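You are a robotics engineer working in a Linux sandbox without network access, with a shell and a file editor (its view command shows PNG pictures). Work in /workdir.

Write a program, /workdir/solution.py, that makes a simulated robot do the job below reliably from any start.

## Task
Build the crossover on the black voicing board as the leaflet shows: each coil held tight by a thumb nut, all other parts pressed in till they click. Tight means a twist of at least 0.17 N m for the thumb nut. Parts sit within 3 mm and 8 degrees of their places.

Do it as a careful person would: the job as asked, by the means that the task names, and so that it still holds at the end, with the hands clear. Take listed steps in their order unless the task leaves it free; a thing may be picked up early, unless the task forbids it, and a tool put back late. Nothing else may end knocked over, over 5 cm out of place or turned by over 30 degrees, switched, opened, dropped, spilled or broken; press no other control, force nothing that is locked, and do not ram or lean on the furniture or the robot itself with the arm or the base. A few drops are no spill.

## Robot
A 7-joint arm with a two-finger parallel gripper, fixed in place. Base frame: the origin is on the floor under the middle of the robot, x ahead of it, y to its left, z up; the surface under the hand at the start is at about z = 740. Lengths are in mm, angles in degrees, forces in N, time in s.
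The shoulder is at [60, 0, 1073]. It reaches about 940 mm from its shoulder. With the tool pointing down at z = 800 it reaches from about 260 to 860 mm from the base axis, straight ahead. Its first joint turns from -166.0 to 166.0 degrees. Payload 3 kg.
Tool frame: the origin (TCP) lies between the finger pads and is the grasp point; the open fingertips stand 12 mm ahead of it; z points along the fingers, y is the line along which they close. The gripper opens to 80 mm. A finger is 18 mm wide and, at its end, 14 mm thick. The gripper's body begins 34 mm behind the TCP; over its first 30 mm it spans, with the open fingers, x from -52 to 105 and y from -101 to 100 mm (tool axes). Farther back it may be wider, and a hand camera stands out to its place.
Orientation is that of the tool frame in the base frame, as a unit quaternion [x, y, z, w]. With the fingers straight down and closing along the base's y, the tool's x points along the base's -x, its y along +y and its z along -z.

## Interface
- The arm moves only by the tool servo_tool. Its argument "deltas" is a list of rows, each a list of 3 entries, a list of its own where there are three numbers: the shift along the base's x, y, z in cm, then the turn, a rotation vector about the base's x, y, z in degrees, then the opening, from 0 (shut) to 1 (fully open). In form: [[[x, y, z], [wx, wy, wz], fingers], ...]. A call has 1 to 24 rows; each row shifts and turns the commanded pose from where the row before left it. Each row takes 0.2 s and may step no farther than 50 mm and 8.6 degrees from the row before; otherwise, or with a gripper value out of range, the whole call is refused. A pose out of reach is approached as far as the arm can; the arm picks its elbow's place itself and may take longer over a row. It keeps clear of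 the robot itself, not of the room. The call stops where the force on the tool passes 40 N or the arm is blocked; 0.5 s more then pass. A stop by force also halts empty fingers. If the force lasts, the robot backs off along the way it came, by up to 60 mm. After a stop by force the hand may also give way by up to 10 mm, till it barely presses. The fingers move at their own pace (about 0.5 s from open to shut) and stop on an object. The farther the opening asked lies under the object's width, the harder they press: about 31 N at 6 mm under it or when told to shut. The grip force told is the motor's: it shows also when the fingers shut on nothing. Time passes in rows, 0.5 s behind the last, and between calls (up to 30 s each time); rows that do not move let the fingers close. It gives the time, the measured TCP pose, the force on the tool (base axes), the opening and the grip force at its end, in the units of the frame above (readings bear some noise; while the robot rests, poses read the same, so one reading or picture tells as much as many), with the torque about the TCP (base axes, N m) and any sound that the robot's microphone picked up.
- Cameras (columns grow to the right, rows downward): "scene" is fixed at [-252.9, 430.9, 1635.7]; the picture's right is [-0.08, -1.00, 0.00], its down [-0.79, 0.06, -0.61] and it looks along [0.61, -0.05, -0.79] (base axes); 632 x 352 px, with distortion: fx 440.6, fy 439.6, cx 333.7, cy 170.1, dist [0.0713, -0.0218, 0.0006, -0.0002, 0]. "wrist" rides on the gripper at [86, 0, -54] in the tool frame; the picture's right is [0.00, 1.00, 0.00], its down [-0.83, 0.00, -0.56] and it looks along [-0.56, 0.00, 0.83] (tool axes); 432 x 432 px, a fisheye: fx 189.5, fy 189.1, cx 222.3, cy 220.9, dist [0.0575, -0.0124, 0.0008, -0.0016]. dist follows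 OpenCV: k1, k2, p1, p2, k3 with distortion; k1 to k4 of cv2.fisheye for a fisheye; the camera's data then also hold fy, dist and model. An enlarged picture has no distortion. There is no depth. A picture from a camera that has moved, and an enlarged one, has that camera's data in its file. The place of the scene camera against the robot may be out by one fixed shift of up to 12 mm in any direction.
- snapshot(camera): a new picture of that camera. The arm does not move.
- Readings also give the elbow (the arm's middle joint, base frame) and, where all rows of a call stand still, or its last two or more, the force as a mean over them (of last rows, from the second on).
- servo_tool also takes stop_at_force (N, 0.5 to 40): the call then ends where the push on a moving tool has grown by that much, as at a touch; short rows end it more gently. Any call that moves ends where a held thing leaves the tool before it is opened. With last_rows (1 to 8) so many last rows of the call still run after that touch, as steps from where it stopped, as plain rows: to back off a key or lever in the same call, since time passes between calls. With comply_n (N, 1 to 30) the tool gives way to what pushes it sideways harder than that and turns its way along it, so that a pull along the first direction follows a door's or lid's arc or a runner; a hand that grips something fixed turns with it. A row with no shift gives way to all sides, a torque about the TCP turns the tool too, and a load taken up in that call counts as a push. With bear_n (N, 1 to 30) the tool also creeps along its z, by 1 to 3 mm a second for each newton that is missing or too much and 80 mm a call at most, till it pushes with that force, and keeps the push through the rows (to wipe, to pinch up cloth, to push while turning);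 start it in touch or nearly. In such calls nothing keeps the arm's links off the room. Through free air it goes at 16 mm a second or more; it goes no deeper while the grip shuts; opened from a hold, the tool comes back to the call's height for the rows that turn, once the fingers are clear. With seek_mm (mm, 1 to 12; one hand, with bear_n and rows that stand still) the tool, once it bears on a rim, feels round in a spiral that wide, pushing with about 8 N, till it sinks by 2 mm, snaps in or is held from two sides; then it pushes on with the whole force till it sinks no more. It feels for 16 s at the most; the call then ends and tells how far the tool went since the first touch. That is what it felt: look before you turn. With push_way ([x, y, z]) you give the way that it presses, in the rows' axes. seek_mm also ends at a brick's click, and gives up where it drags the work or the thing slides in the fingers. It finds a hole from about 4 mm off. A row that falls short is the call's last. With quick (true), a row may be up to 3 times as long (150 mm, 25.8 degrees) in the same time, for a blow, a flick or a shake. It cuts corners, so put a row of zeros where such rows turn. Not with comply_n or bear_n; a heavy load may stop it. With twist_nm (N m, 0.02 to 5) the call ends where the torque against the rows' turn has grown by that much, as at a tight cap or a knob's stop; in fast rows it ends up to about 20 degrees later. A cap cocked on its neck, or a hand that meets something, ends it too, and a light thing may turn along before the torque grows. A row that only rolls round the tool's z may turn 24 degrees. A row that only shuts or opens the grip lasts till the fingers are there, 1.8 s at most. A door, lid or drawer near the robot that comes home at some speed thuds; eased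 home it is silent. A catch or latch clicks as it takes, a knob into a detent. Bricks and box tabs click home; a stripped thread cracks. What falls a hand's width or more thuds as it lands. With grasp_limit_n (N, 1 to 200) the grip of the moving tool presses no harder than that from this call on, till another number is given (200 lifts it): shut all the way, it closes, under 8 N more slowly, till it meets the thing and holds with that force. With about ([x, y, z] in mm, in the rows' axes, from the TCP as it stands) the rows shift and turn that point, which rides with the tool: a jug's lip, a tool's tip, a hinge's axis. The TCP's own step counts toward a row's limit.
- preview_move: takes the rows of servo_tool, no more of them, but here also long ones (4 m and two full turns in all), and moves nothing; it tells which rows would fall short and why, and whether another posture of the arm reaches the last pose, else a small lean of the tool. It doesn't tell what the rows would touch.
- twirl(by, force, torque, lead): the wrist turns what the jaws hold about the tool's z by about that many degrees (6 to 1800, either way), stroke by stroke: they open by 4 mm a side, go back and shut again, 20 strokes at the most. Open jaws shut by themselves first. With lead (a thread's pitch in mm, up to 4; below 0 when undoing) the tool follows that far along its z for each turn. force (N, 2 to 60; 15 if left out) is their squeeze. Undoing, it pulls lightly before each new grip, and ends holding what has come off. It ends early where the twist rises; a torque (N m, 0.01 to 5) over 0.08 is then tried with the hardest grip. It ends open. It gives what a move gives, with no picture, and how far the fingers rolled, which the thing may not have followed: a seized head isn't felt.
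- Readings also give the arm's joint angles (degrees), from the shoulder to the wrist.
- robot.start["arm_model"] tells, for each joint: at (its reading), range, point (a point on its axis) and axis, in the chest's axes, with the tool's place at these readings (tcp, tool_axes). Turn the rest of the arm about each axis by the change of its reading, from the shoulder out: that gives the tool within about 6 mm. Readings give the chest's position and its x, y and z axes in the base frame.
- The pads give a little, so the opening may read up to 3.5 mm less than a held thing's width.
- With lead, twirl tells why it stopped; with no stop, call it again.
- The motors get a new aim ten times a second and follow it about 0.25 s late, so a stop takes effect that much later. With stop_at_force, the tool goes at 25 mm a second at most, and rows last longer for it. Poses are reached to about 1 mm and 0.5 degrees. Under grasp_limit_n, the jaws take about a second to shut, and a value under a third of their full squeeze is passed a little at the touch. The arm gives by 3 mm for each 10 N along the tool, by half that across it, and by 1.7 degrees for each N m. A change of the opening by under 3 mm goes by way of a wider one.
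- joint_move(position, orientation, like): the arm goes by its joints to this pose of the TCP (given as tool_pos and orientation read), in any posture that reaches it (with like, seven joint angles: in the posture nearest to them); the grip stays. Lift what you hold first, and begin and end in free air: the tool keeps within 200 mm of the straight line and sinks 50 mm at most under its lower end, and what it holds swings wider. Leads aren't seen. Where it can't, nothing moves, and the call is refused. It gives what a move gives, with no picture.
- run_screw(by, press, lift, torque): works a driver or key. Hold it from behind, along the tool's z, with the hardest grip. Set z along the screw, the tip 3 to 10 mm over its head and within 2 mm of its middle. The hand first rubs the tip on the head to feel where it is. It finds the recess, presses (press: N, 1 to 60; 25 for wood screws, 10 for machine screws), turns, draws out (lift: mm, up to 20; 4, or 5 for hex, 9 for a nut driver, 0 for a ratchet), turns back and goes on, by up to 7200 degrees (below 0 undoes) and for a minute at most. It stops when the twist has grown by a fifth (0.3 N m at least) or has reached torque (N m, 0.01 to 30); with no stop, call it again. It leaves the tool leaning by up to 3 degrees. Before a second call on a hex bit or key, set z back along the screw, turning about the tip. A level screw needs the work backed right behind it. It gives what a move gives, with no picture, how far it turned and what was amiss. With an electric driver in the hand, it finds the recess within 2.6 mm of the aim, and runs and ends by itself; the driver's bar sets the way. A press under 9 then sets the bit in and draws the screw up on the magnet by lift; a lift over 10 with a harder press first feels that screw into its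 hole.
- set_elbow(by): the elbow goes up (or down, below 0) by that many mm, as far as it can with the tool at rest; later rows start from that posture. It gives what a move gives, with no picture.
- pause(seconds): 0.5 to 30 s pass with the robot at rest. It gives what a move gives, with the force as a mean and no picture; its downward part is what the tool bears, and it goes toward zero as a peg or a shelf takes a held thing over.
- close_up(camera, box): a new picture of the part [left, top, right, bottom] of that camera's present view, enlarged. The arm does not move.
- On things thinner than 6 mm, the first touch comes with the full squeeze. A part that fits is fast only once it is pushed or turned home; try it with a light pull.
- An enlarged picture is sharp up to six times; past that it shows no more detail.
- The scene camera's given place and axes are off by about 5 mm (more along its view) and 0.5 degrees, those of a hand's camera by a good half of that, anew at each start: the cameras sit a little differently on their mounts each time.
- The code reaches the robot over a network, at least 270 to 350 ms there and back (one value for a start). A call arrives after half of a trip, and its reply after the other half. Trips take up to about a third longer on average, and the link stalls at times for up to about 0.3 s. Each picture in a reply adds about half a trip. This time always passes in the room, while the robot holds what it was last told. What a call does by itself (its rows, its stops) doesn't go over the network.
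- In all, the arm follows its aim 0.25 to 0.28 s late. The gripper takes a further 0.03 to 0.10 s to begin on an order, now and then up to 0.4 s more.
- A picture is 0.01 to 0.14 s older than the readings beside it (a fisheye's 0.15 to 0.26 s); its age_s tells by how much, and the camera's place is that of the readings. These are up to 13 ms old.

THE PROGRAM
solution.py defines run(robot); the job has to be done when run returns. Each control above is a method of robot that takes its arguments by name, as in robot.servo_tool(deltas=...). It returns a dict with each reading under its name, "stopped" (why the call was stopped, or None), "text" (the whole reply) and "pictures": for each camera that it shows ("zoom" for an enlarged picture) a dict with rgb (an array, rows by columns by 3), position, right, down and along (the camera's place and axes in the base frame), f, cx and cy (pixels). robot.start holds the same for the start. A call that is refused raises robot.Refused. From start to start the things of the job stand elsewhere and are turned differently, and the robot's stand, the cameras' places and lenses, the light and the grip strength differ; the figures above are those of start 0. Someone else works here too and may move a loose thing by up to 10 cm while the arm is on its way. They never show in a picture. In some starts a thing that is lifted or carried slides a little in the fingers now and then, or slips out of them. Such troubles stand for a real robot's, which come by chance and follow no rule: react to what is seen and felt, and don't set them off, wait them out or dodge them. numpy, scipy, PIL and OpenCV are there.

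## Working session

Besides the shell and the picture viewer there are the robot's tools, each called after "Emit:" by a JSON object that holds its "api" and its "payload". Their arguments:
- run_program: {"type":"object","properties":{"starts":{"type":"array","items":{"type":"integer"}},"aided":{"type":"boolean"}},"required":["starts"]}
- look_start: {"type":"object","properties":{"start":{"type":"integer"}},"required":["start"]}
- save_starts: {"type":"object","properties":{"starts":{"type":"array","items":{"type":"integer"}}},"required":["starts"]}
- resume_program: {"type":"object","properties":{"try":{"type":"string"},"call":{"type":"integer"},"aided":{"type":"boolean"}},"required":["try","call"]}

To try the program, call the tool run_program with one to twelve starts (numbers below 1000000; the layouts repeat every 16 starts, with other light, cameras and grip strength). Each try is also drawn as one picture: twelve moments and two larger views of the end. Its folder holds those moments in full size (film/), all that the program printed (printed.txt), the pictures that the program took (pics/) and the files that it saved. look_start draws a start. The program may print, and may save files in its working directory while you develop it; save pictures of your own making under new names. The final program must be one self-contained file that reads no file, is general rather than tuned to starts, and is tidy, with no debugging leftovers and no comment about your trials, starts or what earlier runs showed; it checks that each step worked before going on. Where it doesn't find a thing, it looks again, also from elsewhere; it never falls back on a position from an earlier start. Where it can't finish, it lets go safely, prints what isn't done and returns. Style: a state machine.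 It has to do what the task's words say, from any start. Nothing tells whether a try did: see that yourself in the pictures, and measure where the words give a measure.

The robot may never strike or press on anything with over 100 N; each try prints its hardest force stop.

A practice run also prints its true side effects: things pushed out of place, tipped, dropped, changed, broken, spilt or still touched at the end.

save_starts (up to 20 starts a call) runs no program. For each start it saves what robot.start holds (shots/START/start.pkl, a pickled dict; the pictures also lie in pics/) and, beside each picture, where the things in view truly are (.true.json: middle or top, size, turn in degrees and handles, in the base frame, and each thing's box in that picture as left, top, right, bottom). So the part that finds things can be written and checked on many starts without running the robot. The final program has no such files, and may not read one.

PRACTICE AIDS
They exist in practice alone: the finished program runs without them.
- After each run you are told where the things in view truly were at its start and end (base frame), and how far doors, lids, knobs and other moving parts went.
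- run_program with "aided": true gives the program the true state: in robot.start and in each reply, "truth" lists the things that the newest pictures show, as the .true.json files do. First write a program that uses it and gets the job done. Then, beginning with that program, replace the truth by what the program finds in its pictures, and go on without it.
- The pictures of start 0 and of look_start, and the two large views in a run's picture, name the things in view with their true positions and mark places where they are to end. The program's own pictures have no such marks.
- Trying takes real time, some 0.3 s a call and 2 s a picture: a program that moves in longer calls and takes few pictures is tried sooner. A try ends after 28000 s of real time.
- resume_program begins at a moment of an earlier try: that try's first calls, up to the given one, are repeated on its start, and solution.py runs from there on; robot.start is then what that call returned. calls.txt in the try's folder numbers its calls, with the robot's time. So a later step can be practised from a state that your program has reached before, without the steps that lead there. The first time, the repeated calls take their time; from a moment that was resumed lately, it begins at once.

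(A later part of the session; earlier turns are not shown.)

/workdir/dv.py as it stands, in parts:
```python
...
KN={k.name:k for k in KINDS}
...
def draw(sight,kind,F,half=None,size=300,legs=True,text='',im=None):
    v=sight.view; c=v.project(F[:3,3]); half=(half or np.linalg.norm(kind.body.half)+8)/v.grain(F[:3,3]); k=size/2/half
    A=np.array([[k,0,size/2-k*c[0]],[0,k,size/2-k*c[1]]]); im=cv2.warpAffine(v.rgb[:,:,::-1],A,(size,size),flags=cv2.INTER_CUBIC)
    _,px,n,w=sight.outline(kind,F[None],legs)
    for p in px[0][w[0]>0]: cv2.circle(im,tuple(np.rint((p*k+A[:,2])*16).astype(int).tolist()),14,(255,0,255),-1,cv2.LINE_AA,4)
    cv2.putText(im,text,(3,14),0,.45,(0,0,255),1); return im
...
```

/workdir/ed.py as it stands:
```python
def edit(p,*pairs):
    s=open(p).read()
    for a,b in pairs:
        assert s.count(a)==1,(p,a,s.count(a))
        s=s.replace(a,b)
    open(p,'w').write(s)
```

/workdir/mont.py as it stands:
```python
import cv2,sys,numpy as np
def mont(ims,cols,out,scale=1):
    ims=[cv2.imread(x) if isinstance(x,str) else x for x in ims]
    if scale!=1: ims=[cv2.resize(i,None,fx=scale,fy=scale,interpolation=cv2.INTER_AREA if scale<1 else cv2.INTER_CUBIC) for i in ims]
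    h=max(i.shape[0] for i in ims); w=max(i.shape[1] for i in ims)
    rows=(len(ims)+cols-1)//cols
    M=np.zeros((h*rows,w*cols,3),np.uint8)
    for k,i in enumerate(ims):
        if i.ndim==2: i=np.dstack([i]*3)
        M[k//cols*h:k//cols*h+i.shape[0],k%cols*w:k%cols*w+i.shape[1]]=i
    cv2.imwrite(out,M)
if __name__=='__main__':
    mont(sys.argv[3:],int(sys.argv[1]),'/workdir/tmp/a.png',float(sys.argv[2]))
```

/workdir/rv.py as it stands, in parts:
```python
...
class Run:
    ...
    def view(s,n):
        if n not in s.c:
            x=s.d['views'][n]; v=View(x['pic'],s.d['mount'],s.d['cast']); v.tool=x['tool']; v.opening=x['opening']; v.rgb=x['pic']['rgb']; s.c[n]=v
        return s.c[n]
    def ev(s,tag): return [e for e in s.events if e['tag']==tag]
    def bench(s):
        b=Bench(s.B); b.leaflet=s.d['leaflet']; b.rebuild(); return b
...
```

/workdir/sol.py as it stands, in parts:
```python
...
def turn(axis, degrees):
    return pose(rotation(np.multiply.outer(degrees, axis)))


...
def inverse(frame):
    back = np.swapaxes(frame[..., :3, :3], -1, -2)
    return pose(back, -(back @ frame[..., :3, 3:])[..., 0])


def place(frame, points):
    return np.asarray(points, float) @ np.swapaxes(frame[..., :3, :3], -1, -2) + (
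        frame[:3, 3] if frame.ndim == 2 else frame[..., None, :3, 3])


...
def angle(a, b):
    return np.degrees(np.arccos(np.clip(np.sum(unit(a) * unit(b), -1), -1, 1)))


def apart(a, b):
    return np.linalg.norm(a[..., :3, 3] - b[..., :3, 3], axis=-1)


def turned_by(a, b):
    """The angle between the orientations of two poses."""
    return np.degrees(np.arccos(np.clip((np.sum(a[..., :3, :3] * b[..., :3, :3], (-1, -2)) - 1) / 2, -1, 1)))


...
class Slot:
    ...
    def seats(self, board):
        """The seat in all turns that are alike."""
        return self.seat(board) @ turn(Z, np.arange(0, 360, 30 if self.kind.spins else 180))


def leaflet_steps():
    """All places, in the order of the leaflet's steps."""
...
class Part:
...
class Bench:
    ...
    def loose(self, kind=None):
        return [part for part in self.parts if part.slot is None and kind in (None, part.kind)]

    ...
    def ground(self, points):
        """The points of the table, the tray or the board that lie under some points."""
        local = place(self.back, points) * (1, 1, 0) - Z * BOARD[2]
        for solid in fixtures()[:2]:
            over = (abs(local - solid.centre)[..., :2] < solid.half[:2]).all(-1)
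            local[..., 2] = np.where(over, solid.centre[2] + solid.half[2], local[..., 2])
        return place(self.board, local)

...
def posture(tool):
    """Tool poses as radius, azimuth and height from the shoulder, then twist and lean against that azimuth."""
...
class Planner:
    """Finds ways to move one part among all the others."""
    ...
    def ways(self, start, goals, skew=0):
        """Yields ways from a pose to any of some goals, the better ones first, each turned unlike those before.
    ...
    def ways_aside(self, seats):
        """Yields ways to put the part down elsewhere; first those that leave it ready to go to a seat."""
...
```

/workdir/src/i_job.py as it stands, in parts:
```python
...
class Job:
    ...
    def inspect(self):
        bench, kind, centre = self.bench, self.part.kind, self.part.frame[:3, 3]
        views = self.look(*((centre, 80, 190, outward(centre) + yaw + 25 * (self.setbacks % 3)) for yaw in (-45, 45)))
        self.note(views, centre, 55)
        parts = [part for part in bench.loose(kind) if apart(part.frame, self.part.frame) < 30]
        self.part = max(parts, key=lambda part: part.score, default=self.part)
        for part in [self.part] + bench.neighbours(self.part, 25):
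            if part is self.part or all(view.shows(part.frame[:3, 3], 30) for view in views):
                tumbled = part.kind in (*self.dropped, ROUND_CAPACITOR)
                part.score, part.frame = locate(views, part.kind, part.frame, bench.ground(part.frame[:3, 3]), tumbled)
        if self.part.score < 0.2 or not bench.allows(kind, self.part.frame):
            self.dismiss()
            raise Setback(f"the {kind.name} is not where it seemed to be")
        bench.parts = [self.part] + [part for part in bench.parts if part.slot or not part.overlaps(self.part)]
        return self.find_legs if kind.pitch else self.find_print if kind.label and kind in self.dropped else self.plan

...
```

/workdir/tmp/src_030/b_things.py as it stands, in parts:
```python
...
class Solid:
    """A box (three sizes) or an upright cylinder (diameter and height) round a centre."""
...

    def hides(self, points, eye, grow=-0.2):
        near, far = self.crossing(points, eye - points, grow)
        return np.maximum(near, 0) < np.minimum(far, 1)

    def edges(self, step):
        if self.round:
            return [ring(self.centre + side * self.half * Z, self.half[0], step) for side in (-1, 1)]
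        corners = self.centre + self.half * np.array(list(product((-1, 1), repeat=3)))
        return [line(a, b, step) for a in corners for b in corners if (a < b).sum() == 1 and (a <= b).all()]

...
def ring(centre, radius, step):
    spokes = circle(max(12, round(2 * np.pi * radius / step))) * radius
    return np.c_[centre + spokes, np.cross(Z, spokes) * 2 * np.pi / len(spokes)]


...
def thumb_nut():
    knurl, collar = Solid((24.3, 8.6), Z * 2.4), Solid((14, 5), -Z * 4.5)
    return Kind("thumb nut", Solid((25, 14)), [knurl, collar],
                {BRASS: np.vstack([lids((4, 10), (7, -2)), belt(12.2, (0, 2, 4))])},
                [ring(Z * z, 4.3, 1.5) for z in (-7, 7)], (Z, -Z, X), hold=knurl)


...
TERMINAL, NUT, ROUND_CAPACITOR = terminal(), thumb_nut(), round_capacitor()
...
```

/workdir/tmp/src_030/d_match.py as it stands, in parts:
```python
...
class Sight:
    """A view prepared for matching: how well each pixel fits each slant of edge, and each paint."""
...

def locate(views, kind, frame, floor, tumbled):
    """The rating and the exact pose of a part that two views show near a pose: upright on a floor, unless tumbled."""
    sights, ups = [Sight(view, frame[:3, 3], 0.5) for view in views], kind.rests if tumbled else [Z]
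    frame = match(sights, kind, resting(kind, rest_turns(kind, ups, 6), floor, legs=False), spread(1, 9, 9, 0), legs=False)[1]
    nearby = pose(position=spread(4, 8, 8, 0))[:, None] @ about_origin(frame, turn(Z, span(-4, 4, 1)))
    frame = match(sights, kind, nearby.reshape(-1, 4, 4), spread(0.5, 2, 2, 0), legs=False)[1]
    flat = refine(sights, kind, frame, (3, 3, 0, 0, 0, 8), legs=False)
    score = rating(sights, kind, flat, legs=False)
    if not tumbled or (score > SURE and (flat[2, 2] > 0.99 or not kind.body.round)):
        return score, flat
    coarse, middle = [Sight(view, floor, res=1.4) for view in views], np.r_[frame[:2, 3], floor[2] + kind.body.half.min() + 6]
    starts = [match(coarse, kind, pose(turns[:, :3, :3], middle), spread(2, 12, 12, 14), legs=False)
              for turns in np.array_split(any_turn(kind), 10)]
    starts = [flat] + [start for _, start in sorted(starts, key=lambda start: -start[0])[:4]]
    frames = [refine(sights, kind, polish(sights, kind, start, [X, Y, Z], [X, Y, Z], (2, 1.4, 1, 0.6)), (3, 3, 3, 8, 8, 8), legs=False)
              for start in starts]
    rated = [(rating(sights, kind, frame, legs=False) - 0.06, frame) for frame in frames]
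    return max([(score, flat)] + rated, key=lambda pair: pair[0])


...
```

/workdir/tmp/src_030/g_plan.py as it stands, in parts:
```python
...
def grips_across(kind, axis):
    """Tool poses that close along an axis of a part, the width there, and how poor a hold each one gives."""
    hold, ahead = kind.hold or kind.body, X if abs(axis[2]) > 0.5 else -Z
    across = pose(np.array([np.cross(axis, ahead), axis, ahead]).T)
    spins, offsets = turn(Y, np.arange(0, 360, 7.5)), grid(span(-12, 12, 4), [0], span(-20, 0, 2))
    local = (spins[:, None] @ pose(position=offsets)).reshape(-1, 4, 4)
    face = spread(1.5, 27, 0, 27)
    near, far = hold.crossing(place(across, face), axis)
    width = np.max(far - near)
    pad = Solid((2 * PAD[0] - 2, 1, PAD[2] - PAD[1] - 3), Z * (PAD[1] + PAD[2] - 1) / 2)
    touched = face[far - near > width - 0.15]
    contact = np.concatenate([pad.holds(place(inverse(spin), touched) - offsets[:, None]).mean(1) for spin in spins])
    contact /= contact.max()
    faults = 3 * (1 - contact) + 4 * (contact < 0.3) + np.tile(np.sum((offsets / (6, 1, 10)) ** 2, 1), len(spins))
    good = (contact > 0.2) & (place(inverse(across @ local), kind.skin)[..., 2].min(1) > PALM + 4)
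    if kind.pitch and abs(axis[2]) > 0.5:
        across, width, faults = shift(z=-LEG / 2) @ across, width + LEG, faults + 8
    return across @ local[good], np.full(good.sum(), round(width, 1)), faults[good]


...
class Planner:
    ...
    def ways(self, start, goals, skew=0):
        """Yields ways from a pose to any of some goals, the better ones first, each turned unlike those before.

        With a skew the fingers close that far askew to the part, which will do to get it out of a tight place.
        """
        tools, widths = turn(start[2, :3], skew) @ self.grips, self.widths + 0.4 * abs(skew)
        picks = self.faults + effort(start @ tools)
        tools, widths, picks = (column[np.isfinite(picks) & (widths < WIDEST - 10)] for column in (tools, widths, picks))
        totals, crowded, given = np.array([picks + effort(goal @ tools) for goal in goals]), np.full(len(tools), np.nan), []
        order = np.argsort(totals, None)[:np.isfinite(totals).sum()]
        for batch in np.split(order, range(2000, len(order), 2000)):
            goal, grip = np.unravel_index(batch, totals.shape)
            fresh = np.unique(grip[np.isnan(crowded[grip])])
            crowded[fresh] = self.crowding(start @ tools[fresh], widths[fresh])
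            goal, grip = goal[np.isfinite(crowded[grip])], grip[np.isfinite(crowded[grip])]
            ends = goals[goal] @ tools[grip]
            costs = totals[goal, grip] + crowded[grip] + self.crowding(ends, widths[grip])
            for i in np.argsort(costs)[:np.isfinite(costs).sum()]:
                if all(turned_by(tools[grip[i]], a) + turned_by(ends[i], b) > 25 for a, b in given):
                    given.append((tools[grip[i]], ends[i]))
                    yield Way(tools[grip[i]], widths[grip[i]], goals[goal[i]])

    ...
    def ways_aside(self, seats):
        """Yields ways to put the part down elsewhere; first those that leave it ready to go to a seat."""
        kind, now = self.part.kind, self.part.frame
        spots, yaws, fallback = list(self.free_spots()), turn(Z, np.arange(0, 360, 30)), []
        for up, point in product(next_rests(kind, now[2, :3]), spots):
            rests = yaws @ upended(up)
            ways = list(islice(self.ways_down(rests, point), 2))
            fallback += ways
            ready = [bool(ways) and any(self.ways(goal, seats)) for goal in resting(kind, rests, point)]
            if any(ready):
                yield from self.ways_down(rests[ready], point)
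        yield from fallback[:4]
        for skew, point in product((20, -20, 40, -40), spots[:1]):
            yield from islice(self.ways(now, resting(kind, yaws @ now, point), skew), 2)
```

```bash
cd /workdir && cat src/c_view.py shim.py drops.py build.py rv.py
```

```text
# ---------------------------------------------------------------- pictures

def blur(image, sigma):
    return cv2.GaussianBlur(image, (0, 0), sigma)


def sample(image, pixels):
    """Bilinear samples of an image at pixels of any shape; zero outside of it."""
    flat = np.ascontiguousarray(pixels, np.float32).reshape(-1, 2)
    padded = np.resize(flat, (len(flat) // 1024 + 1, 1024, 2))
    values = cv2.remap(image, padded, None, cv2.INTER_LINEAR).reshape(padded.size // 2, -1)
    return values[:len(flat)].reshape(pixels.shape[:-1] + image.shape[2:])


def peak(response):
    """Column and row of a map's maximum, between the pixels, and its value."""
    row, column = np.unravel_index(response.argmax(), response.shape)
    padded = np.pad(response, 1, mode="reflect")
    lines = padded[row + 1, column:column + 3], padded[row:row + 3, column + 1]
    offsets = [0.5 * (a - c) / min(a - 2 * b + c, -1e-9) for a, b, c in lines]
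    return np.add((column, row), offsets), response[row, column]


class Lens:
    """Where a camera stands and how it projects."""

    def __init__(self, picture):
        left, _, right = np.linalg.svd(np.array([picture[k] for k in ("right", "down", "along")], float).T)
        self.given = self.pose = pose(left @ right, picture["position"])
        self.focal = np.array([picture["f"], picture.get("fy", picture["f"])])
        self.middle = np.array([picture["cx"], picture["cy"]]) - 0.4
        self.model, self.dist = picture.get("model"), picture.get("dist")

    def grain(self, point):
        """The width of a pixel at a point."""
        return max((point - self.pose[:3, 3]) @ self.pose[:3, 2], 50) / self.focal[0]

    def project(self, points):
        local = (points - self.pose[:3, 3]) @ self.pose[:3, :3]
        plane, k = local[..., :2], self.dist
        if self.model == "fisheye":
            radius = np.linalg.norm(plane, axis=-1, keepdims=True) + 1e-9
            theta = np.arctan2(radius, local[..., 2:])
            plane = plane / radius * theta * np.polyval([*k[::-1], 1], np.minimum(theta, 1.5) ** 2)
        else:
            plane = plane / np.maximum(local[..., 2:], 1e-3)
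            if k is not None:
                plane = plane * np.polyval([k[1], k[0], 1], np.minimum(np.sum(plane ** 2, -1, keepdims=True), 2))
        return plane * self.focal + self.middle


class View(Lens):
    """A picture as log brightness and two colour ratios, which shadows hardly change."""

    def __init__(self, picture, mount=np.eye(4), cast=0, tool=None, opening=None):
        super().__init__(picture)
        self.pose, self.tool, self.opening = self.given @ mount, tool, opening
        red, green, blue = np.log(picture["rgb"].astype(np.float32) + 12).transpose(2, 0, 1)
        self.image = np.dstack([(red + green + blue) / 3, red - green, blue - green]) - np.float32(cast)
        self.size = np.array(red.shape[::-1])

    def shows(self, points, margin=2):
        pixels = self.project(points)
        inside = (pixels >= margin) & (pixels < self.size - 1 - margin)
        return inside[..., 0] & inside[..., 1]

    def behind_fingers(self, points):
        back = inverse(self.tool)
        points, eye = place(back, points), place(back, self.pose[:3, 3])
        return np.any([solid.hides(points, eye, -0.8) for solid in finger_solids(self.opening)], 0)

    def flatten(self, frame, us, vs):
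        """The picture laid on the plane z = 0 of a frame, rows along v and columns along u, and the plane's points."""
        points = place(frame, grid(vs, us, [0])[:, [1, 0, 2]]).reshape(len(vs), len(us), 3)
        pixels = self.project(points).astype(np.float32)
        return cv2.remap(self.image, pixels, None, cv2.INTER_LINEAR, borderMode=cv2.BORDER_REPLICATE), points


def contrast(image, fine, coarse):
    return blur(image, fine) - blur(image, coarse)


def board_pattern(res, yaw):
    """The empty board's bright and dark marks, turned by yaw, and the area that they cover."""
    steps = np.arange(-(210 // res), 210 // res + 1) * res
    u, v, _ = place(turn(Z, -yaw), grid(steps, steps, [0])[:, [1, 0, 2]]).reshape(len(steps), -1, 3).transpose(2, 0, 1)
    marks = np.where((abs(u) < BOARD[0] / 2) & (abs(v) < BOARD[1] / 2), 0.0, 0.5)
    for su, sv, length, width, _ in SOCKETS:
        marks[(abs(u - su) < length / 2) & (abs(v - sv) < width / 2)] = 1.2
    for ru, rv, radius in RINGS:
        marks[abs(np.hypot(u - ru, v - rv) - radius) < res / 2] = 0.5
    marks[(abs(u) < 68) & (abs(v + 91) < 4)] = 0.5
    marks, area = contrast(marks, 1, 20 / res), (abs(u) < BOARD[0] / 2 + 12) & (abs(v) < BOARD[1] / 2 + 12)
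    return ((marks - marks[area].mean()) * area).astype(np.float32), area.astype(np.float32)


def find_board(view, around, reach, yaws, res):
    """The best match of the board within reach of a point, and how good it is (0 to 1)."""
    steps = [np.arange(-r - 210, r + 211, res) for r in reach]
    flat, points = view.flatten(pose(position=around), *steps)
    image = np.clip(contrast(flat[..., 0], 1, 20 / res), -0.5, 0.5) * view.shows(points).astype(np.float32)
    matches = []
    for yaw in yaws:
        marks, area = board_pattern(res, yaw)
        match = cv2.matchTemplate(image, marks, cv2.TM_CCORR) / np.linalg.norm(marks)
        at, score = peak(match / np.sqrt(cv2.matchTemplate(image ** 2, area, cv2.TM_CCORR) + 5))
        matches.append((score, yaw, *(at * res - reach)))
    score, yaw, dx, dy = max(matches)
    return pose(position=around) @ shift(dx, dy) @ turn(Z, yaw), score


def board_marks(view, board, reach):
    """Pairs of a point on the board and its pixel, for the rings and socket holes that a view shows."""
    marks = [((u, v, 0), radius + 3, lambda r, radius=radius: np.exp(-((r - radius) / 0.8) ** 2), 0.35)
             for u, v, radius in RINGS]
    marks += [((u + side * pitch / 2, v, SOCKET_TOP), 3.5, lambda r: np.tanh((r - 1.3) * 2), 0.6)
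              for u, v, _, _, pitch in SOCKETS for side in (-1, 1) if reach < pitch / 2]
    pairs, res = [], 0.25
    for point, half, profile, least in marks:
        frame = board @ shift(*point)
        inner, outer = (np.arange(-round(h / res), round(h / res) + 1) * res for h in (half, half + reach))
        flat, points = view.flatten(frame, outer, outer)
        pattern = profile(np.hypot(*np.meshgrid(inner, inner))).astype(np.float32)
        at, score = peak(cv2.matchTemplate(contrast(flat[..., 0], 0.5, 12), pattern, cv2.TM_CCOEFF_NORMED))
        offset = at * res - reach
        if score > least and abs(offset).max() < reach - res and view.shows(points).mean() > 0.9:
            pairs.append((*point, *view.project(place(frame, [*offset, 0]))))
    return np.reshape(pairs, (-1, 5))


def calibrate(views, board):
    """The board's pose and the error of the camera's mount, from views of the board; also the misfit left."""
    def model(x):
        return nudged(board, [*x[:3], 0, 0, x[3]]), nudged(np.eye(4), x[4:])

    def misfit(x):
        frame, mount = model(x)
        errors = [x[4:] / (200, 200, 200, 20, 20, 20)]
        for view, pairs in zip(views, seen):
            view.pose = view.given @ mount
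            errors.append(view.grain(frame[:3, 3]) * (view.project(place(frame, pairs[:, :3])) - pairs[:, 3:]).ravel())
        return np.concatenate(errors)

    x = np.zeros(10)
    for reach, loss, scale in ((16, "soft_l1", 0.5), (4, "soft_l1", 0.2), (2.5, "cauchy", 0.2)):
        seen = [board_marks(view, model(x)[0], reach) for view in views]
        x = least_squares(misfit, x, loss=loss, f_scale=scale).x
        errors = misfit(x)
    return *model(x), np.median(abs(errors)) if len(errors) > 50 else np.inf



# ======================= dev shim
import sys, time, pickle, traceback, resource
np.set_printoptions(precision=2, suppress=True, linewidth=200)
LOG = dict(views=[], events=[]); TRUTH = [[]]; T0 = time.time()
WALL, ROBOT_S = 110 * 60, 5200
class Abort(BaseException): pass
def _say(*a): print('   ', *a)
def _wrap(owner, name, after):
    f = getattr(owner, name) if not isinstance(owner, dict) else owner[name]
    def g(*a, **k):
        t = time.process_time(); r = f(*a, **k); after(r, time.process_time() - t, *a, **k); return r
    g.__name__ = name
    if isinstance(owner, dict): owner[name] = g
    else: setattr(owner, name, g)
class Proxy:
    def __init__(s, r): s.r, s.start, s.Refused, s.text = r, r.start, r.Refused, ''
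    def __getattr__(s, n):
        f = getattr(s.r, n)
        def g(**k):
            if time.time() - T0 > WALL or JOB.arm.reading.get('time_s', 0) > ROBOT_S: raise Abort()
            try: d = f(**k)
            except s.r.Refused as e: _say('refused', n, str(e)[:200]); raise
            if d.get('truth'): TRUTH[0] = d['truth']
            s.text = d.get('text', ''); return d
        return g
def _true(kind, F):
    ts = [t for t in TRUTH[0] if t['name'] == kind.name]
    if not ts: return ''
    c = place(F, [0, 0, -3.5 * bool(kind.pitch)]); t = min(ts, key=lambda t: np.linalg.norm(t['centre'] - c))
    return f"TRUE {(inverse(JOB.bench.board)[:3,:3] @ (t['centre'] - c)).round(1)} yaw {wrap(t['yaw'] - heading(F[:3,0])):.0f} tilt {t['tilt']}"
_V0 = View.__init__
def _v(self, picture, *a, **k):
    _V0(self, picture, *a, **k); self.n = len(LOG['views']); LOG['views'].append(dict(pic=picture, tool=self.tool, opening=self.opening))
View.__init__ = _v
def _b(F):
    B = inverse(JOB.bench.board) @ F
    return f'{B[:3,3].round(1)} yaw {heading(B[:3,0]):.0f} tilt {angle(B[:3,2],Z):.0f}'
def _ev(tag, views, **k): LOG['events'].append(dict(tag=tag, views=[v.n for v in views], truth=TRUTH[0], **k))
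_wrap(globals(), 'calibrate', lambda r, t, views, b: (_say('cal', r[0][:3,3], heading(r[0][:3,0]).round(2), r[1][:3,3], rotvec(r[1]), round(r[2],3), f'{t:.0f}s'), _ev('cal', views, board=b)))
_wrap(globals(), 'find_board', lambda r, t, *a: _say('board', r[0][:3,3], heading(r[0][:3,0]).round(1), round(r[1],2)))
_wrap(globals(), 'find_leaflet', lambda r, t, *a: _say('leaflet', _b(r[0]), round(r[1],2), f'{t:.0f}s'))
_wrap(globals(), 'scan', lambda r, t, b, views, tiles, kinds, astray: (_say('scan', [v.n for v in views], ', '.join(f'{p.kind.name[:7]} {p.score:.2f}' for p in r), f'{t:.0f}s'), _ev('scan', views, parts=[(p.kind.name, p.frame, p.score) for p in r], astray=[k.name for k in astray])))
_wrap(globals(), 'locate', lambda r, t, views, kind, frame, floor, tumbled: (_say('locate', kind.name, f'{r[0]:.2f}', _b(r[1]), _true(kind, r[1]), f'{t:.0f}s'), _ev('locate', views, kind=kind.name, start=frame, floor=floor, tumbled=tumbled, frame=r[1], score=r[0])))
_wrap(globals(), 'find_legs', lambda r, t, views, kind, frame: (_say('legs', f'{r[0]:.2f}', _b(r[1]), 'x', r[1][:3,0], _true(kind, r[1])), _ev('legs', views, kind=kind.name, start=frame, frame=r[1], score=r[0])))
def _ih(r, t, view, kind, frame):
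    T = inverse(view.tool); _say('hand', view.n, f'{r[0]:.2f}', (T @ r[1])[:3,3] - (T @ frame)[:3,3], rotvec(T @ r[1] @ inverse(T @ frame)), _true(kind, r[1]), '| expected', _true(kind, frame) if r[1] is not frame else '')
    _ev('hand', [view], kind=kind.name, start=frame, frame=r[1], score=r[0])
_wrap(globals(), 'in_hand', _ih)
_wrap(globals(), 'printed', lambda r, t, view, kind, frame: (_say('print', view.n, r, _b(frame), 'cos', (unit(view.pose[:3,3] - frame[:3,3]) @ frame[:3,2]).round(2), _true(kind, frame)), _ev('print', [view], kind=kind.name, frame=frame, score=r)))
_wrap(globals(), 'height_over', lambda r, t, views, kind, seat: (_say('check', views[0].n, f'{r[0]:.2f}', r[1], _true(kind, seat)), _ev('check', views, kind=kind.name, start=seat, frame=raised(seat, r[1]), score=r[0])))
def _re(r, t, arm, corners):
    if not r: _say('unreachable', posture(corners[-1]).round(), strain(np.array(corners)).max().round(2), np.round(arm.reading['joint angles']), arm.robot.text[18:130])
_wrap(Arm, 'reaches', _re)
STATE = ['']; LOW = [9999, 0]
def _call(r, t, arm, control, **k):
    d = arm.reading; j = JOB; LOW[0] = min(LOW[0], d['elbow'][2]); LOW[1] = max(LOW[1], arm.drift)
    if control == 'joint_move': _say('unwound', np.round(d['joint angles']), r or '')
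    elif control == 'twirl': _say('  twirl', k['by'], d.get('fingers rolled'), arm.pose[:3,3] - j.slot.seat(j.bench.board)[:3,3], d.get('heard') or '', _true(NUT, j.slot.seat(j.bench.board)), (r or '')[:70])
    elif 'bear_n' in k or r or d.get('heard') or VERBOSE or 'out of reach' in d['text']:
        ref = j.way.goal @ j.grip if j.grip is not None else None
        e = (inverse(j.bench.board)[:3,:3] @ (arm.pose[:3,3] - ref[:3,3]), rotvec(arm.pose @ inverse(ref)).round(1)) if ref is not None else (arm.pose[:3,3],)
        _say(' ', control[:5], len(k.get('deltas', [])), *[f'{x}={k[x]}' for x in ('bear_n','seek_mm') if x in k], *e, 'F', d.get('mean force', d['contact_force']), 'w', d['gripper_width'], d.get('heard') or '',
             'SHORT' * ('out of reach' in d['text']), (r or '').replace('the force on the tool changed by as much as was asked','FORCE').replace('stopped in ','').split(';')[0][:90])
_wrap(Arm, 'call', _call)
VERBOSE = False
def _state(name):
    f = getattr(Job, name)
    def g(self):
        STATE[0] = name; t = time.process_time()
        if name not in ('choose', 'check', 'plan', 'carry', 'advance'): print(f'> {name} t={self.arm.reading["time_s"]:.0f} j3={self.arm.reading["joint angles"][2]:.0f}')
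        try: r = f(self)
        except ValueError: traceback.print_exc(file=sys.stdout); raise
        if name == 'plan' and r.__name__ == 'pick':
            w = self.way; _say('way', 'fit' if self.fitting else 'aside ' + _b(w.goal), w.width, inverse(w.grip)[:3,3], posture(self.part.frame @ w.grip).round(), posture(w.goal @ w.grip).round(), f'{time.process_time()-t:.0f}s')
        if name == 'insert' and self.part.slot: _say('seat', _true(self.part.kind, self.part.frame))
        if name == 'pick': _say('w', self.arm.width, 'grip', inverse(self.grip)[:3,3])
        return r
    g.__name__ = name; setattr(Job, name, g)
for _n in 'locate_board calibrate survey choose inspect find_legs find_print plan pick carry insert set_down tighten press advance recover finish check look_around make_room'.split(): _state(_n)
def run(robot):
    global JOB
    out = sys.stdout; sys.stdout = open('log.txt', 'w', buffering=1)
    if 'BEFORE' in globals(): BEFORE(robot)
    JOB = Job(Proxy(robot))
    try:
        if 'PRE' in globals(): PRE(JOB)
        JOB.run()
    except (Exception, Abort): traceback.print_exc(file=sys.stdout); print('CRASH', file=out)
    b = JOB.bench
    pickle.dump(dict(events=LOG['events'], board=b and b.board, leaflet=b and b.leaflet, mount=JOB.eyes.mount, cast=JOB.eyes.cast,
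        parts=b and [(p.kind.name, p.frame, p.score, p.slot and p.slot.name) for p in b.parts], views=LOG['views']), open('data.pkl', 'wb'))
    print('left', len(JOB.todo), 'cpu', round(time.process_time()), 'min', round((time.time() - T0) / 60), 'MB', resource.getrusage(0).ru_maxrss // 1024, 'elbow,j3', LOW, file=out)


# ======================= induced drops (practice only)
def PRE(job):
    import zlib
    seed = zlib.crc32(job.robot.start['pictures']['scene']['rgb'].tobytes()); rng = np.random.default_rng(seed); done = set()
    carry = Job.carry
    def let_go(self, corners):
        arm = self.arm
        poses = [p for a, b in zip([arm.pose, *corners], corners) for p in between(a, b, 22)]
        rows = arm.rows(poses)
        for r in rows[-2:]: r[2] = min(1, (arm.width + 8) / 80)
        for i in range(len(rows) % 24 - 24, len(rows), 24):
            if rows[max(i, 0):i + 24]: arm.call('servo_tool', deltas=rows[max(i, 0):i + 24])
        _say('INDUCED DROP', self.part.kind.name, _b(arm.pose @ inverse(self.grip)))
        arm.follow([raised(arm.pose, 30)]); arm.grip(0)
        _say('fell', _true(self.part.kind, arm.pose))
        raise Setback('induced drop')
    def my_carry(self):
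        key, arm, kind = len(self.todo), self.arm, self.part.kind
        if key not in done:
            done.add(key)
            if rng.random() < (0.3 if kind in (NUT, TERMINAL) else 0.22):
                if rng.random() < 0.65 and abs(self.part.frame[2, 2]) > 0.95:
                    for point in self.planner.free_spots():
                        for _ in range(30):
                            axis = X if 'resistor' in kind.name else rotation(Z * rng.uniform(0, 360)) @ X
                            F = pose(position=point) @ turn(Z, rng.uniform(0, 360)) @ turn(axis, rng.choice([-1, 1]) * rng.uniform(60, 80))
                            tool = F @ self.grip; tool = raised(tool, self.bench.relief().widened(12).sinking(tool, self.cloud()) + 12)
                            path = self.path(arm.pose, tool)
                            if strain(np.array(path)).max() < 0.7 and arm.reaches(path):
                                self.travel(tool); let_go(self, [tool, tool, tool])
                path = self.path(arm.pose, self.above(self.way.goal @ self.grip, 16))
                let_go(self, path[:int(rng.integers(3, len(path) - 1)) + 1])
        return carry(self)
    my_carry.__name__ = 'carry'
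    Job.carry = my_carry
import glob,sys
s=''.join(open(f).read() for f in sorted(glob.glob('/workdir/src/[a-y]_*.py')))
open('/workdir/sol.py','w').write(s)
if len(sys.argv)>1:
    open('/workdir/solution.py','w').write(s+''.join(open('/workdir/'+f).read() for f in sys.argv[1:] if f!='final'))
from dv import *
import glob
class Run:
    def __init__(s,name):
        s.dir=glob.glob(f'/workdir/runs/{name}')[0]; s.d=d=pickle.load(open(s.dir+'/data.pkl','rb')); s.B=d['board']; s.events=d['events']; s.c={}
    def view(s,n):
        if n not in s.c:
            x=s.d['views'][n]; v=View(x['pic'],s.d['mount'],s.d['cast']); v.tool=x['tool']; v.opening=x['opening']; v.rgb=x['pic']['rgb']; s.c[n]=v
        return s.c[n]
    def ev(s,tag): return [e for e in s.events if e['tag']==tag]
    def bench(s):
        b=Bench(s.B); b.leaflet=s.d['leaflet']; b.rebuild(); return b
def flat(v,F,hu,hv,res):
    P=place(F,grid(np.arange(hv,-hv-res/2,-res),np.arange(-hu,hu+res/2,res),[0])[:,[1,0,2]]); n=len(np.arange(-hu,hu+res/2,res))
    return cv2.remap(v.rgb[:,:,::-1],v.project(P).reshape(-1,n,2).astype(np.float32),None,cv2.INTER_CUBIC)
```

```bash
cd /workdir && cat dv.py | head -30; cat t8.py | head -40; python3 - <<'E'
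import glob,pickle
from rv import *
r=Run('030_start28'); e=r.ev('locate')[-1]; print(e.keys()); print(e['truth'][0])
E
grep -n "locate thumb" runs/030_start28/log.txt | head -20
```

```text
import os; os.environ['OPENBLAS_NUM_THREADS']='1'
import sol,pickle,numpy as np,cv2,time,sys
from sol import *
from mont import mont
np.set_printoptions(precision=2,suppress=True,linewidth=170)
cal=pickle.load(open('/workdir/tmp/cal.pkl','rb'))
KN={k.name:k for k in KINDS}
def load(s):
    d=pickle.load(open(f'/workdir/runs/012_start{s}/data.pkl','rb')); B,M=cal[s]; allp=[]
    for x in d['data']:
        v=x['view']=View(x['pic']); v.pose=v.given@M; v.rgb=x['pic']['rgb']
        if x['tag']=='survey':
            P=place(B,grid(span(-450,-180,5),span(-220,130,5),[-18])); allp.append(sample(v.image,v.project(P[v.shows(P)])))
    T=np.concatenate(allp); cast=np.median(T,0)
    for x in d['data']:
        x['view'].image-=cast*(0,1,1)
    return d,B
def tframe(t):
    k=KN[t['name']]; return pose(position=np.array(t['centre'])+(0,0,3.5 if k.pitch and not t['tilt'] else 0))@turn(Z,t['yaw'])
def draw(sight,kind,F,half=None,size=300,legs=True,text='',im=None):
    v=sight.view; c=v.project(F[:3,3]); half=(half or np.linalg.norm(kind.body.half)+8)/v.grain(F[:3,3]); k=size/2/half
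    A=np.array([[k,0,size/2-k*c[0]],[0,k,size/2-k*c[1]]]); im=cv2.warpAffine(v.rgb[:,:,::-1],A,(size,size),flags=cv2.INTER_CUBIC)
    _,px,n,w=sight.outline(kind,F[None],legs)
    for p in px[0][w[0]>0]: cv2.circle(im,tuple(np.rint((p*k+A[:,2])*16).astype(int).tolist()),14,(255,0,255),-1,cv2.LINE_AA,4)
    cv2.putText(im,text,(3,14),0,.45,(0,0,255),1); return im
def blocker(bench,r):
    back=inverse(pose(Rotation.from_quat(r['orientation']).as_matrix(),r['tool_pos'])); sol_=finger_solids(r['gripper_width'])+list(HAND_BODY[:1])
    return lambda p,e: bench.hides(p,e)|np.any([s.hides(place(back,p),place(back,e),0.5) for s in sol_],0)
from rv import *
import glob
for d in sorted(glob.glob('runs/028_start*')):
    r=Run(d[5:])
    for e in r.ev('hand'):
        k=KN[e['kind']]; ts=[t for t in e['truth'] if t['name']==k.name]
        if not ts: continue
        c=lambda F: place(F,[0,0,-3.5*bool(k.pitch)])
        t=min(ts,key=lambda t:np.linalg.norm(t['centre']-c(e['start']))); T=inverse(r.d['views'][e['views'][0]]['tool'])[:3,:3]
        e0,e1=(T@(t['centre']-c(e[x])) for x in('start','frame')); tl=[angle(e[x][:3,2],Z) for x in ('start','frame')]
        if np.linalg.norm(e0)<20 and (max(np.linalg.norm(e0),np.linalg.norm(e1))>2 or max(abs(t['tilt']-x) for x in tl)>2.5): print(d[9:],e['views'],k.name[:9],'exp',e0.round(1),'est',e1.round(1),'tilt',t['tilt'],np.round(tl),f"{e['score']:.2f}")
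    for e in r.ev('locate'):
        k=KN[e['kind']]; ts=[t for t in e['truth'] if t['name']==k.name]
        if not ts or e['score']<0.25: continue
        t=min(ts,key=lambda t:np.linalg.norm(t['centre']-e['frame'][:3,3])); er=(t['centre']-place(e['frame'],[0,0,-3.5*bool(k.pitch)]))
        if 1.6<np.linalg.norm(er[:2])<15 and not (k.pitch and t['tilt']>20): print('     LOC',d[9:],e['views'],k.name[:9],er.round(1),f"{e['score']:.2f}")
dict_keys(['tag', 'views', 'truth', 'kind', 'start', 'floor', 'tumbled', 'frame', 'score'])
{'name': 'cream coil', 'centre': [291.0, 606.0, 771.0], 'size': [56.0, 56.0, 26.0], 'yaw': 25.0, 'tilt': 0, 'foot_top_z': [758.0, 784.0]}
167:    locate thumb nut 0.62 [-248.7   -0.8  -11. ] yaw 47 tilt 0 TRUE [-0.5  0.4  0.5] yaw 102 tilt 0 0s
195:    locate thumb nut 0.75 [-260.6 -126.5  -11. ] yaw 48 tilt 0 TRUE [0.1 0.2 0.5] yaw -8 tilt 0 0s
210:    locate thumb nut 0.77 [-248.6   -0.6  -11. ] yaw 42 tilt 0 TRUE [-0.6  0.2  0.5] yaw 107 tilt 0 0s
228:    locate thumb nut 0.73 [-125.6 -151.2  -11. ] yaw 41 tilt 0 TRUE [0.2 0.2 0.5] yaw -155 tilt 0 0s
247:    locate thumb nut 0.62 [-186.3 -225.2  -15.6] yaw 53 tilt 3 TRUE [ 0.1 -0.7  5.1] yaw 90 tilt 180 2s
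263:    locate thumb nut 0.62 [-187.9 -185.7  -15.7] yaw 47 tilt 3 TRUE [-0.5  0.   5.2] yaw -111 tilt 180 3s
```

```bash
cd /workdir && python3 - <<'E'
from ed import edit
edit('src/b_things.py',
 ('Solid((14, 5), -Z * 4.5)','Solid((12.4, 5), -Z * 4.5)'),
 ('[ring(Z * z, 4.3, 1.5) for z in (-7, 7)]','[ring(Z * 7, 4.3, 1.5), ring(Z * -7, 3.2, 1.5)]'))
edit('src/d_match.py',
 ('''def locate(views, kind, frame, floor, tumbled):
    """The rating and the exact pose of a part that two views show near a pose: upright on a floor, unless tumbled."""
    sights, ups = [Sight(view, frame[:3, 3], 0.5) for view in views], kind.rests if tumbled else [Z]
''','''def locate(views, kind, frame, ground, tumbled):
    """The rating and the exact pose of a part that two views show near a pose: upright on the ground, unless tumbled."""
    def afloat(candidate):
        points = place(candidate, kind.edges[:, :3])
        return np.mean((ground(points) - points)[:, 2] > 2.5) < 0.05

    floor = ground(frame[:3, 3])
    sights, ups = [Sight(view, frame[:3, 3], 0.5) for view in views], kind.rests if tumbled else [Z]
'''),
 ('for frame in frames]\n    return max([(score, flat)]','for frame in frames if afloat(frame)]\n    return max([(score, flat)]'))
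edit('src/i_job.py',('locate(views, part.kind, part.frame, bench.ground(part.frame[:3, 3]), tumbled)','locate(views, part.kind, part.frame, bench.ground, tumbled)'))
edit('shim.py',('floor=floor, tumbled','tumbled'))
E
python3 build.py
cat > t14.py <<'E'
from rv import *
import glob,sys
only=sys.argv[2:]
for d in sorted(glob.glob('runs/'+sys.argv[1])):
    try: r=Run(d[5:])
    except Exception: continue
    b=r.bench()
    for e in r.ev('locate'):
        k=KN[e['kind']]
        if not e['tumbled'] or k is ROUND_CAPACITOR or (only and k.name not in only): continue
        ts=[t for t in e['truth'] if t['name']==k.name]
        if not ts: continue
        c=lambda F: place(F,[0,0,-3.5*bool(k.pitch)])
        t=min(ts,key=lambda t:np.linalg.norm(t['centre']-c(e['start'])))
        if np.linalg.norm(t['centre']-c(e['start']))>35: continue
        s,F=locate([r.view(n) for n in e['views']],k,e['start'],b.ground,True)
        f=lambda s,F: f"{s:.2f} err {np.linalg.norm(t['centre']-c(F)):.1f} tilt {angle(F[:3,2],Z):.0f}"
        if k is NUT or apart(F,e['frame'])>1 or turned_by(F,e['frame'])>5: print(d[5:],e['views'],k.name[:9],'true tilt',t['tilt'],'| old',f(e['score'],e['frame']),'| new',f(s,F),flush=True)
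E
(timeout 550 python3 t14.py '030_start*' > tmp/o1.txt 2>&1 &  timeout 550 python3 t14.py '029_start*' > tmp/o2.txt 2>&1; wait); cat tmp/o1.txt tmp/o2.txt | cut -c1-150
```

```text
030_start20 [87, 88] thumb nut true tilt 0 | old 0.71 err 0.7 tilt 0 | new 0.71 err 0.7 tilt 0
030_start20 [92, 93] thumb nut true tilt 36 | old 0.49 err 0.4 tilt 38 | new 0.50 err 0.5 tilt 38
030_start20 [96, 97] thumb nut true tilt 36 | old 0.43 err 0.4 tilt 38 | new 0.47 err 0.5 tilt 38
030_start20 [100, 101] thumb nut true tilt 36 | old 0.43 err 0.3 tilt 39 | new 0.46 err 0.4 tilt 39
030_start20 [104, 105] thumb nut true tilt 36 | old 0.47 err 0.5 tilt 38 | new 0.49 err 0.3 tilt 39
030_start20 [108, 109] thumb nut true tilt 36 | old 0.45 err 0.5 tilt 38 | new 0.46 err 0.4 tilt 38
030_start20 [112, 113] thumb nut true tilt 36 | old 0.48 err 0.5 tilt 38 | new 0.47 err 0.5 tilt 39
030_start20 [116, 117] thumb nut true tilt 36 | old 0.46 err 0.2 tilt 39 | new 0.49 err 0.3 tilt 39
030_start20 [120, 121] thumb nut true tilt 36 | old 0.47 err 0.9 tilt 37 | new 0.48 err 0.7 tilt 38
030_start20 [124, 125] thumb nut true tilt 36 | old 0.45 err 0.4 tilt 38 | new 0.50 err 0.4 tilt 39
030_start22 [96, 97] thumb nut true tilt 0 | old 0.75 err 0.7 tilt 0 | new 0.75 err 0.7 tilt 0
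030_start22 [101, 102] thumb nut true tilt 0 | old 0.74 err 0.6 tilt 0 | new 0.74 err 0.6 tilt 0
030_start22 [106, 107] thumb nut true tilt 0 | old 0.76 err 1.1 tilt 0 | new 0.76 err 1.1 tilt 0
030_start24 [97, 98] thumb nut true tilt 0 | old 0.75 err 0.6 tilt 0 | new 0.75 err 0.6 tilt 0
030_start24 [102, 103] thumb nut true tilt 0 | old 0.74 err 0.6 tilt 0 | new 0.74 err 0.6 tilt 0
030_start24 [102, 103] thumb nut true tilt 90 | old 0.47 err 1.0 tilt 90 | new 0.52 err 1.0 tilt 90
030_start24 [107, 108] thumb nut true tilt 90 | old 0.49 err 1.0 tilt 90 | new 0.51 err 1.0 tilt 90
030_start24 [117, 118] thumb nut true tilt 0 | old 0.73 err 0.3 tilt 0 | new 0.73 err 0.3 tilt 0
030_start25 [100, 101] thumb nut true tilt 0 | old 0.75 err 0.9 tilt 0 | new 0.75 err 0.9 tilt 0
030_start25 [105, 106] thumb nut true tilt 0 | old 0.76 err 1.0 tilt 0 | new 0.76 err 1.0 tilt 0
030_start28 [95, 96] thumb nut true tilt 0 | old 0.77 err 0.8 tilt 0 | new 0.77 err 0.8 tilt 0
030_start28 [100, 101] thumb nut true tilt 0 | old 0.73 err 0.6 tilt 0 | new 0.73 err 0.6 tilt 0
030_start28 [105, 106] thumb nut true tilt 180 | old 0.62 err 5.1 tilt 3 | new 0.66 err 1.0 tilt 180
030_start28 [115, 116] thumb nut true tilt 180 | old 0.62 err 5.2 tilt 3 | new 0.67 err 0.5 tilt 180
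030_start30 [68, 69] thumb nut true tilt 0 | old 0.75 err 0.7 tilt 0 | new 0.75 err 0.7 tilt 0
030_start30 [73, 74] thumb nut true tilt 0 | old 0.77 err 0.7 tilt 0 | new 0.77 err 0.7 tilt 0
030_start30 [77, 78] thumb nut true tilt 0 | old 0.76 err 0.6 tilt 0 | new 0.76 err 0.6 tilt 0
030_start30 [82, 83] thumb nut true tilt 0 | old 0.73 err 0.8 tilt 0 | new 0.73 err 0.8 tilt 0
029_start4 [68, 69] thumb nut true tilt 0 | old 0.71 err 0.6 tilt 0 | new 0.71 err 0.6 tilt 0
029_start4 [68, 69] thumb nut true tilt 0 | old 0.71 err 0.5 tilt 0 | new 0.71 err 0.5 tilt 0
029_start4 [68, 69] thumb nut true tilt 0 | old 0.68 err 0.9 tilt 3 | new 0.68 err 0.9 tilt 3
029_start4 [73, 74] thumb nut true tilt 0 | old 0.74 err 0.4 tilt 0 | new 0.74 err 0.4 tilt 0
029_start4 [78, 79] thumb nut true tilt 0 | old 0.69 err 0.6 tilt 0 | new 0.69 err 0.6 tilt 0
029_start9 [34, 35] white res true tilt 28 | old 0.10 err 18.3 tilt 125 | new 0.06 err 32.6 tilt 0
029_start9 [40, 41] white res true tilt 0 | old 0.24 err 7.0 tilt 92 | new 0.10 err 19.1 tilt 0
```

```bash
cd /workdir && cat > t15.py <<'E'
from rv import *
r=Run('030_start20'); b=r.bench()
slots={ (s.name,s.kind.name):s for s in leaflet_steps()}
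b.parts=[Part(KN[n],F,s,slots.get((sl,n))) for n,F,s,sl in r.d['parts']]
e=r.ev('locate')[-1]
part=min(b.loose(NUT),key=lambda p:apart(p.frame,e['frame']))
print(inverse(b.board)@part.frame, posture(part.frame)[:3])
P=Planner(b,part); seats=[s for s in leaflet_steps() if s.kind is NUT][0].seats(b.board)
t=time.time()
print('direct',len(list(islice(P.ways(part.frame,seats),3))))
for w in islice(P.ways_aside(seats),6): print(w.width,inverse(w.grip)[:3,3],posture(part.frame@w.grip).round(),posture(w.goal@w.grip).round(),angle(w.goal[:3,2],Z).round(),round(time.time()-t))
E
python3 t15.py; python3 - <<'E'
from rv import *
r=Run('030_start20'); e=r.ev('locate')[-1]
ims=[draw(Sight(r.view(n),e['frame'][:3,3],0.5),NUT,e['frame'],half=45,size=420) for n in e['views']]
cv2.imwrite('tmp/a.png',np.hstack(ims))
E
```

```text
[[   0.25   -0.96   -0.13 -172.96]
 [   0.79    0.12    0.6   -69.69]
 [  -0.57   -0.25    0.79   -8.61]
 [   0.      0.      0.      1.  ]] [ 489.14   36.08 -324.17]
direct 0
```

View /workdir/tmp/a.png

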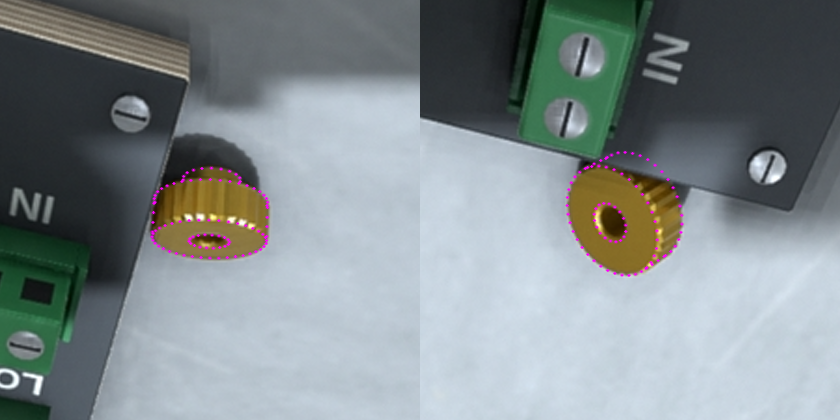

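```bash
cd /workdir && python3 - <<'E'
from ed import edit
edit('src/b_things.py',
 ('''    def hides(self, points, eye, grow=-0.2):''','''    def breadth(self, ways):
        """How wide the solid is along some directions."""
        x, y, z = abs(ways).T * 2 * self.half[:, None]
        return z + (np.hypot(x, y) if self.round else x + y)

    def hides(self, points, eye, grow=-0.2):'''))
edit('src/g_plan.py',
 ('''    hold, ahead = kind.hold or kind.body, X if abs(axis[2]) > 0.5 else -Z
''','''    hold, ahead = (kind.body, X) if abs(axis[2]) > 0.5 else (kind.hold or kind.body, -Z)
'''),
 ('''        tools, widths = turn(start[2, :3], skew) @ self.grips, self.widths + 0.4 * abs(skew)
''','''        tools = turn(start[2, :3], skew) @ self.grips
        widths = np.clip(np.ceil(self.part.kind.body.breadth(tools[:, :3, 1])), self.widths, self.widths + abs(skew) / 2)
'''),
 ('product((20, -20, 40, -40), spots[:1])','product((20, -20, 40, -40, 65, -65, 90), spots[:1])'))
E
python3 build.py; python3 t15.py; grep -n "" runs/030_start21/log.txt | sed -n '/find_legs/,$p' | tail -42 | cut -c1-200
```

```text
[[   0.25   -0.96   -0.13 -172.96]
 [   0.79    0.12    0.6   -69.69]
 [  -0.57   -0.25    0.79   -8.61]
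 [   0.      0.      0.      1.  ]] [ 489.14   36.08 -324.17]
direct 0
29.0 [ 8. -0.  6.] [ 495.   37. -318.   40.   -0.    1.] [ 510.   43. -314.  -26.    0.    1.] 38.0 20
29.0 [ 8. -0.  6.] [ 495.   37. -318.   40.   -0.    1.] [ 499.   44. -314.  123.   -1.   -0.] 38.0 20
29.0 [ 4. -0.  6.] [ 491.   37. -318.   66.   -1.    0.] [ 500.   44. -314.  148.   -0.   -1.] 38.0 20
29.0 [ 4. -0.  6.] [ 491.   37. -318.   66.   -1.    0.] [ 503.   44. -314.   88.   -1.    0.] 38.0 20
531:> find_legs t=4119 j3=12
532:    legs 0.00 [-66.1  -4.7  32. ] yaw -176 tilt 18 x [-0.06  0.96  0.26] TRUE [-0.8 -2.7  0.6] yaw -180 tilt 20
533:    unwound [  19.  -15.    0.  146.    0.   49. -135.] 
534:    legs 0.00 [-66.7  -5.2  32.1] yaw -176 tilt 19 x [-0.07  0.95  0.3 ] TRUE [-0.1 -2.   0.5] yaw 180 tilt 20
535:    legs 0.00 [-66.8  -5.2  32.1] yaw -176 tilt 20 x [-0.07  0.95  0.3 ] TRUE [-0.  -2.1  0.6] yaw 180 tilt 20
536:find_legs: the legs of the red capacitor are not to be seen
537:> recover t=4183 j3=36
538:> look_around t=4186 j3=37
539:    unwound [ 20. -15.  -0. 146.   0.  49. -96.] 
540:    unwound [ 25. -15.   0. 146.  -0.  49.  45.] 
541:    scan [284, 285] red cap 0.22 2s
542:> inspect t=4212 j3=-14
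543:    unwound [ 21. -15.  -3. 146.  -1.  49.  46.] 
544:    scan [286, 287] red cap 0.23 1s
545:    locate red capacitor 0.70 [-66.9  -7.1  32.6] yaw -176 tilt 20 TRUE [0.2 0.3 0. ] yaw 180 tilt 20 11s
546:> find_legs t=4232 j3=-1
547:    unwound [  20.  -15.    0.  146.    0.   49. -135.] 
548:    legs 0.00 [-67.2  -7.1  32.5] yaw -176 tilt 20 x [-0.07  0.94  0.35] TRUE [0.6 0.3 0.1] yaw 180 tilt 20
549:    unwound [ 19. -15.   1. 146.   0.  49. -18.] 
550:    legs 0.04 [-67.   -6.8  32.2] yaw -176 tilt 160 x [-0.07  0.94  0.34] TRUE [-2.1  0.  -6.1] yaw 179 tilt 20
551:    legs 0.00 [-67.1  -7.1  32.2] yaw -176 tilt 20 x [-0.07  0.94  0.34] TRUE [0.4 0.3 0.4] yaw 180 tilt 20
552:find_legs: the legs of the red capacitor are not to be seen
553:> recover t=4307 j3=-32
554:> look_around t=4310 j3=-34
555:    unwound [ 19. -15.   1. 146.  -0.  50.  45.] 
556:    scan [294, 295] red cap 0.23 2s
557:> inspect t=4327 j3=-7
558:    scan [296, 297] red cap 0.19 1s
559:    locate red capacitor 0.20 [-65.9  -2.5  30.9] yaw -178 tilt 24 TRUE [-1.2 -5.5  1.6] yaw -178 tilt 20 10s
560:> find_legs t=4342 j3=10
561:    unwound [  19.  -15.    0.  146.    0.   48. -135.] 
562:    legs 0.00 [-66.4  -2.3  31.2] yaw -178 tilt 24 x [-0.04  0.97  0.23] TRUE [-0.7 -5.7  1.3] yaw -178 tilt 20
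563:    legs 0.01 [-66.5  -2.   31.5] yaw -177 tilt 154 x [-0.05  0.97  0.25] TRUE [-2.3 -3.5 -5.4] yaw -179 tilt 20
564:    unwound [ 19. -15.   0. 146.  -0.  49. -66.] 
565:    legs 0.00 [-66.5  -1.8  31.6] yaw -176 tilt 25 x [-0.07  0.97  0.25] TRUE [-0.5 -6.1  0.9] yaw -180 tilt 20
566:find_legs: the legs of the red capacitor are not to be seen
567:> finish t=4410 j3=-37
568:not done: the red capacitor at C1
569:not done: the blue capacitor at C2
570:not done: the yellow capacitor at C3
571:not done: the round capacitor at C4
572:not done: the round capacitor at C5
```

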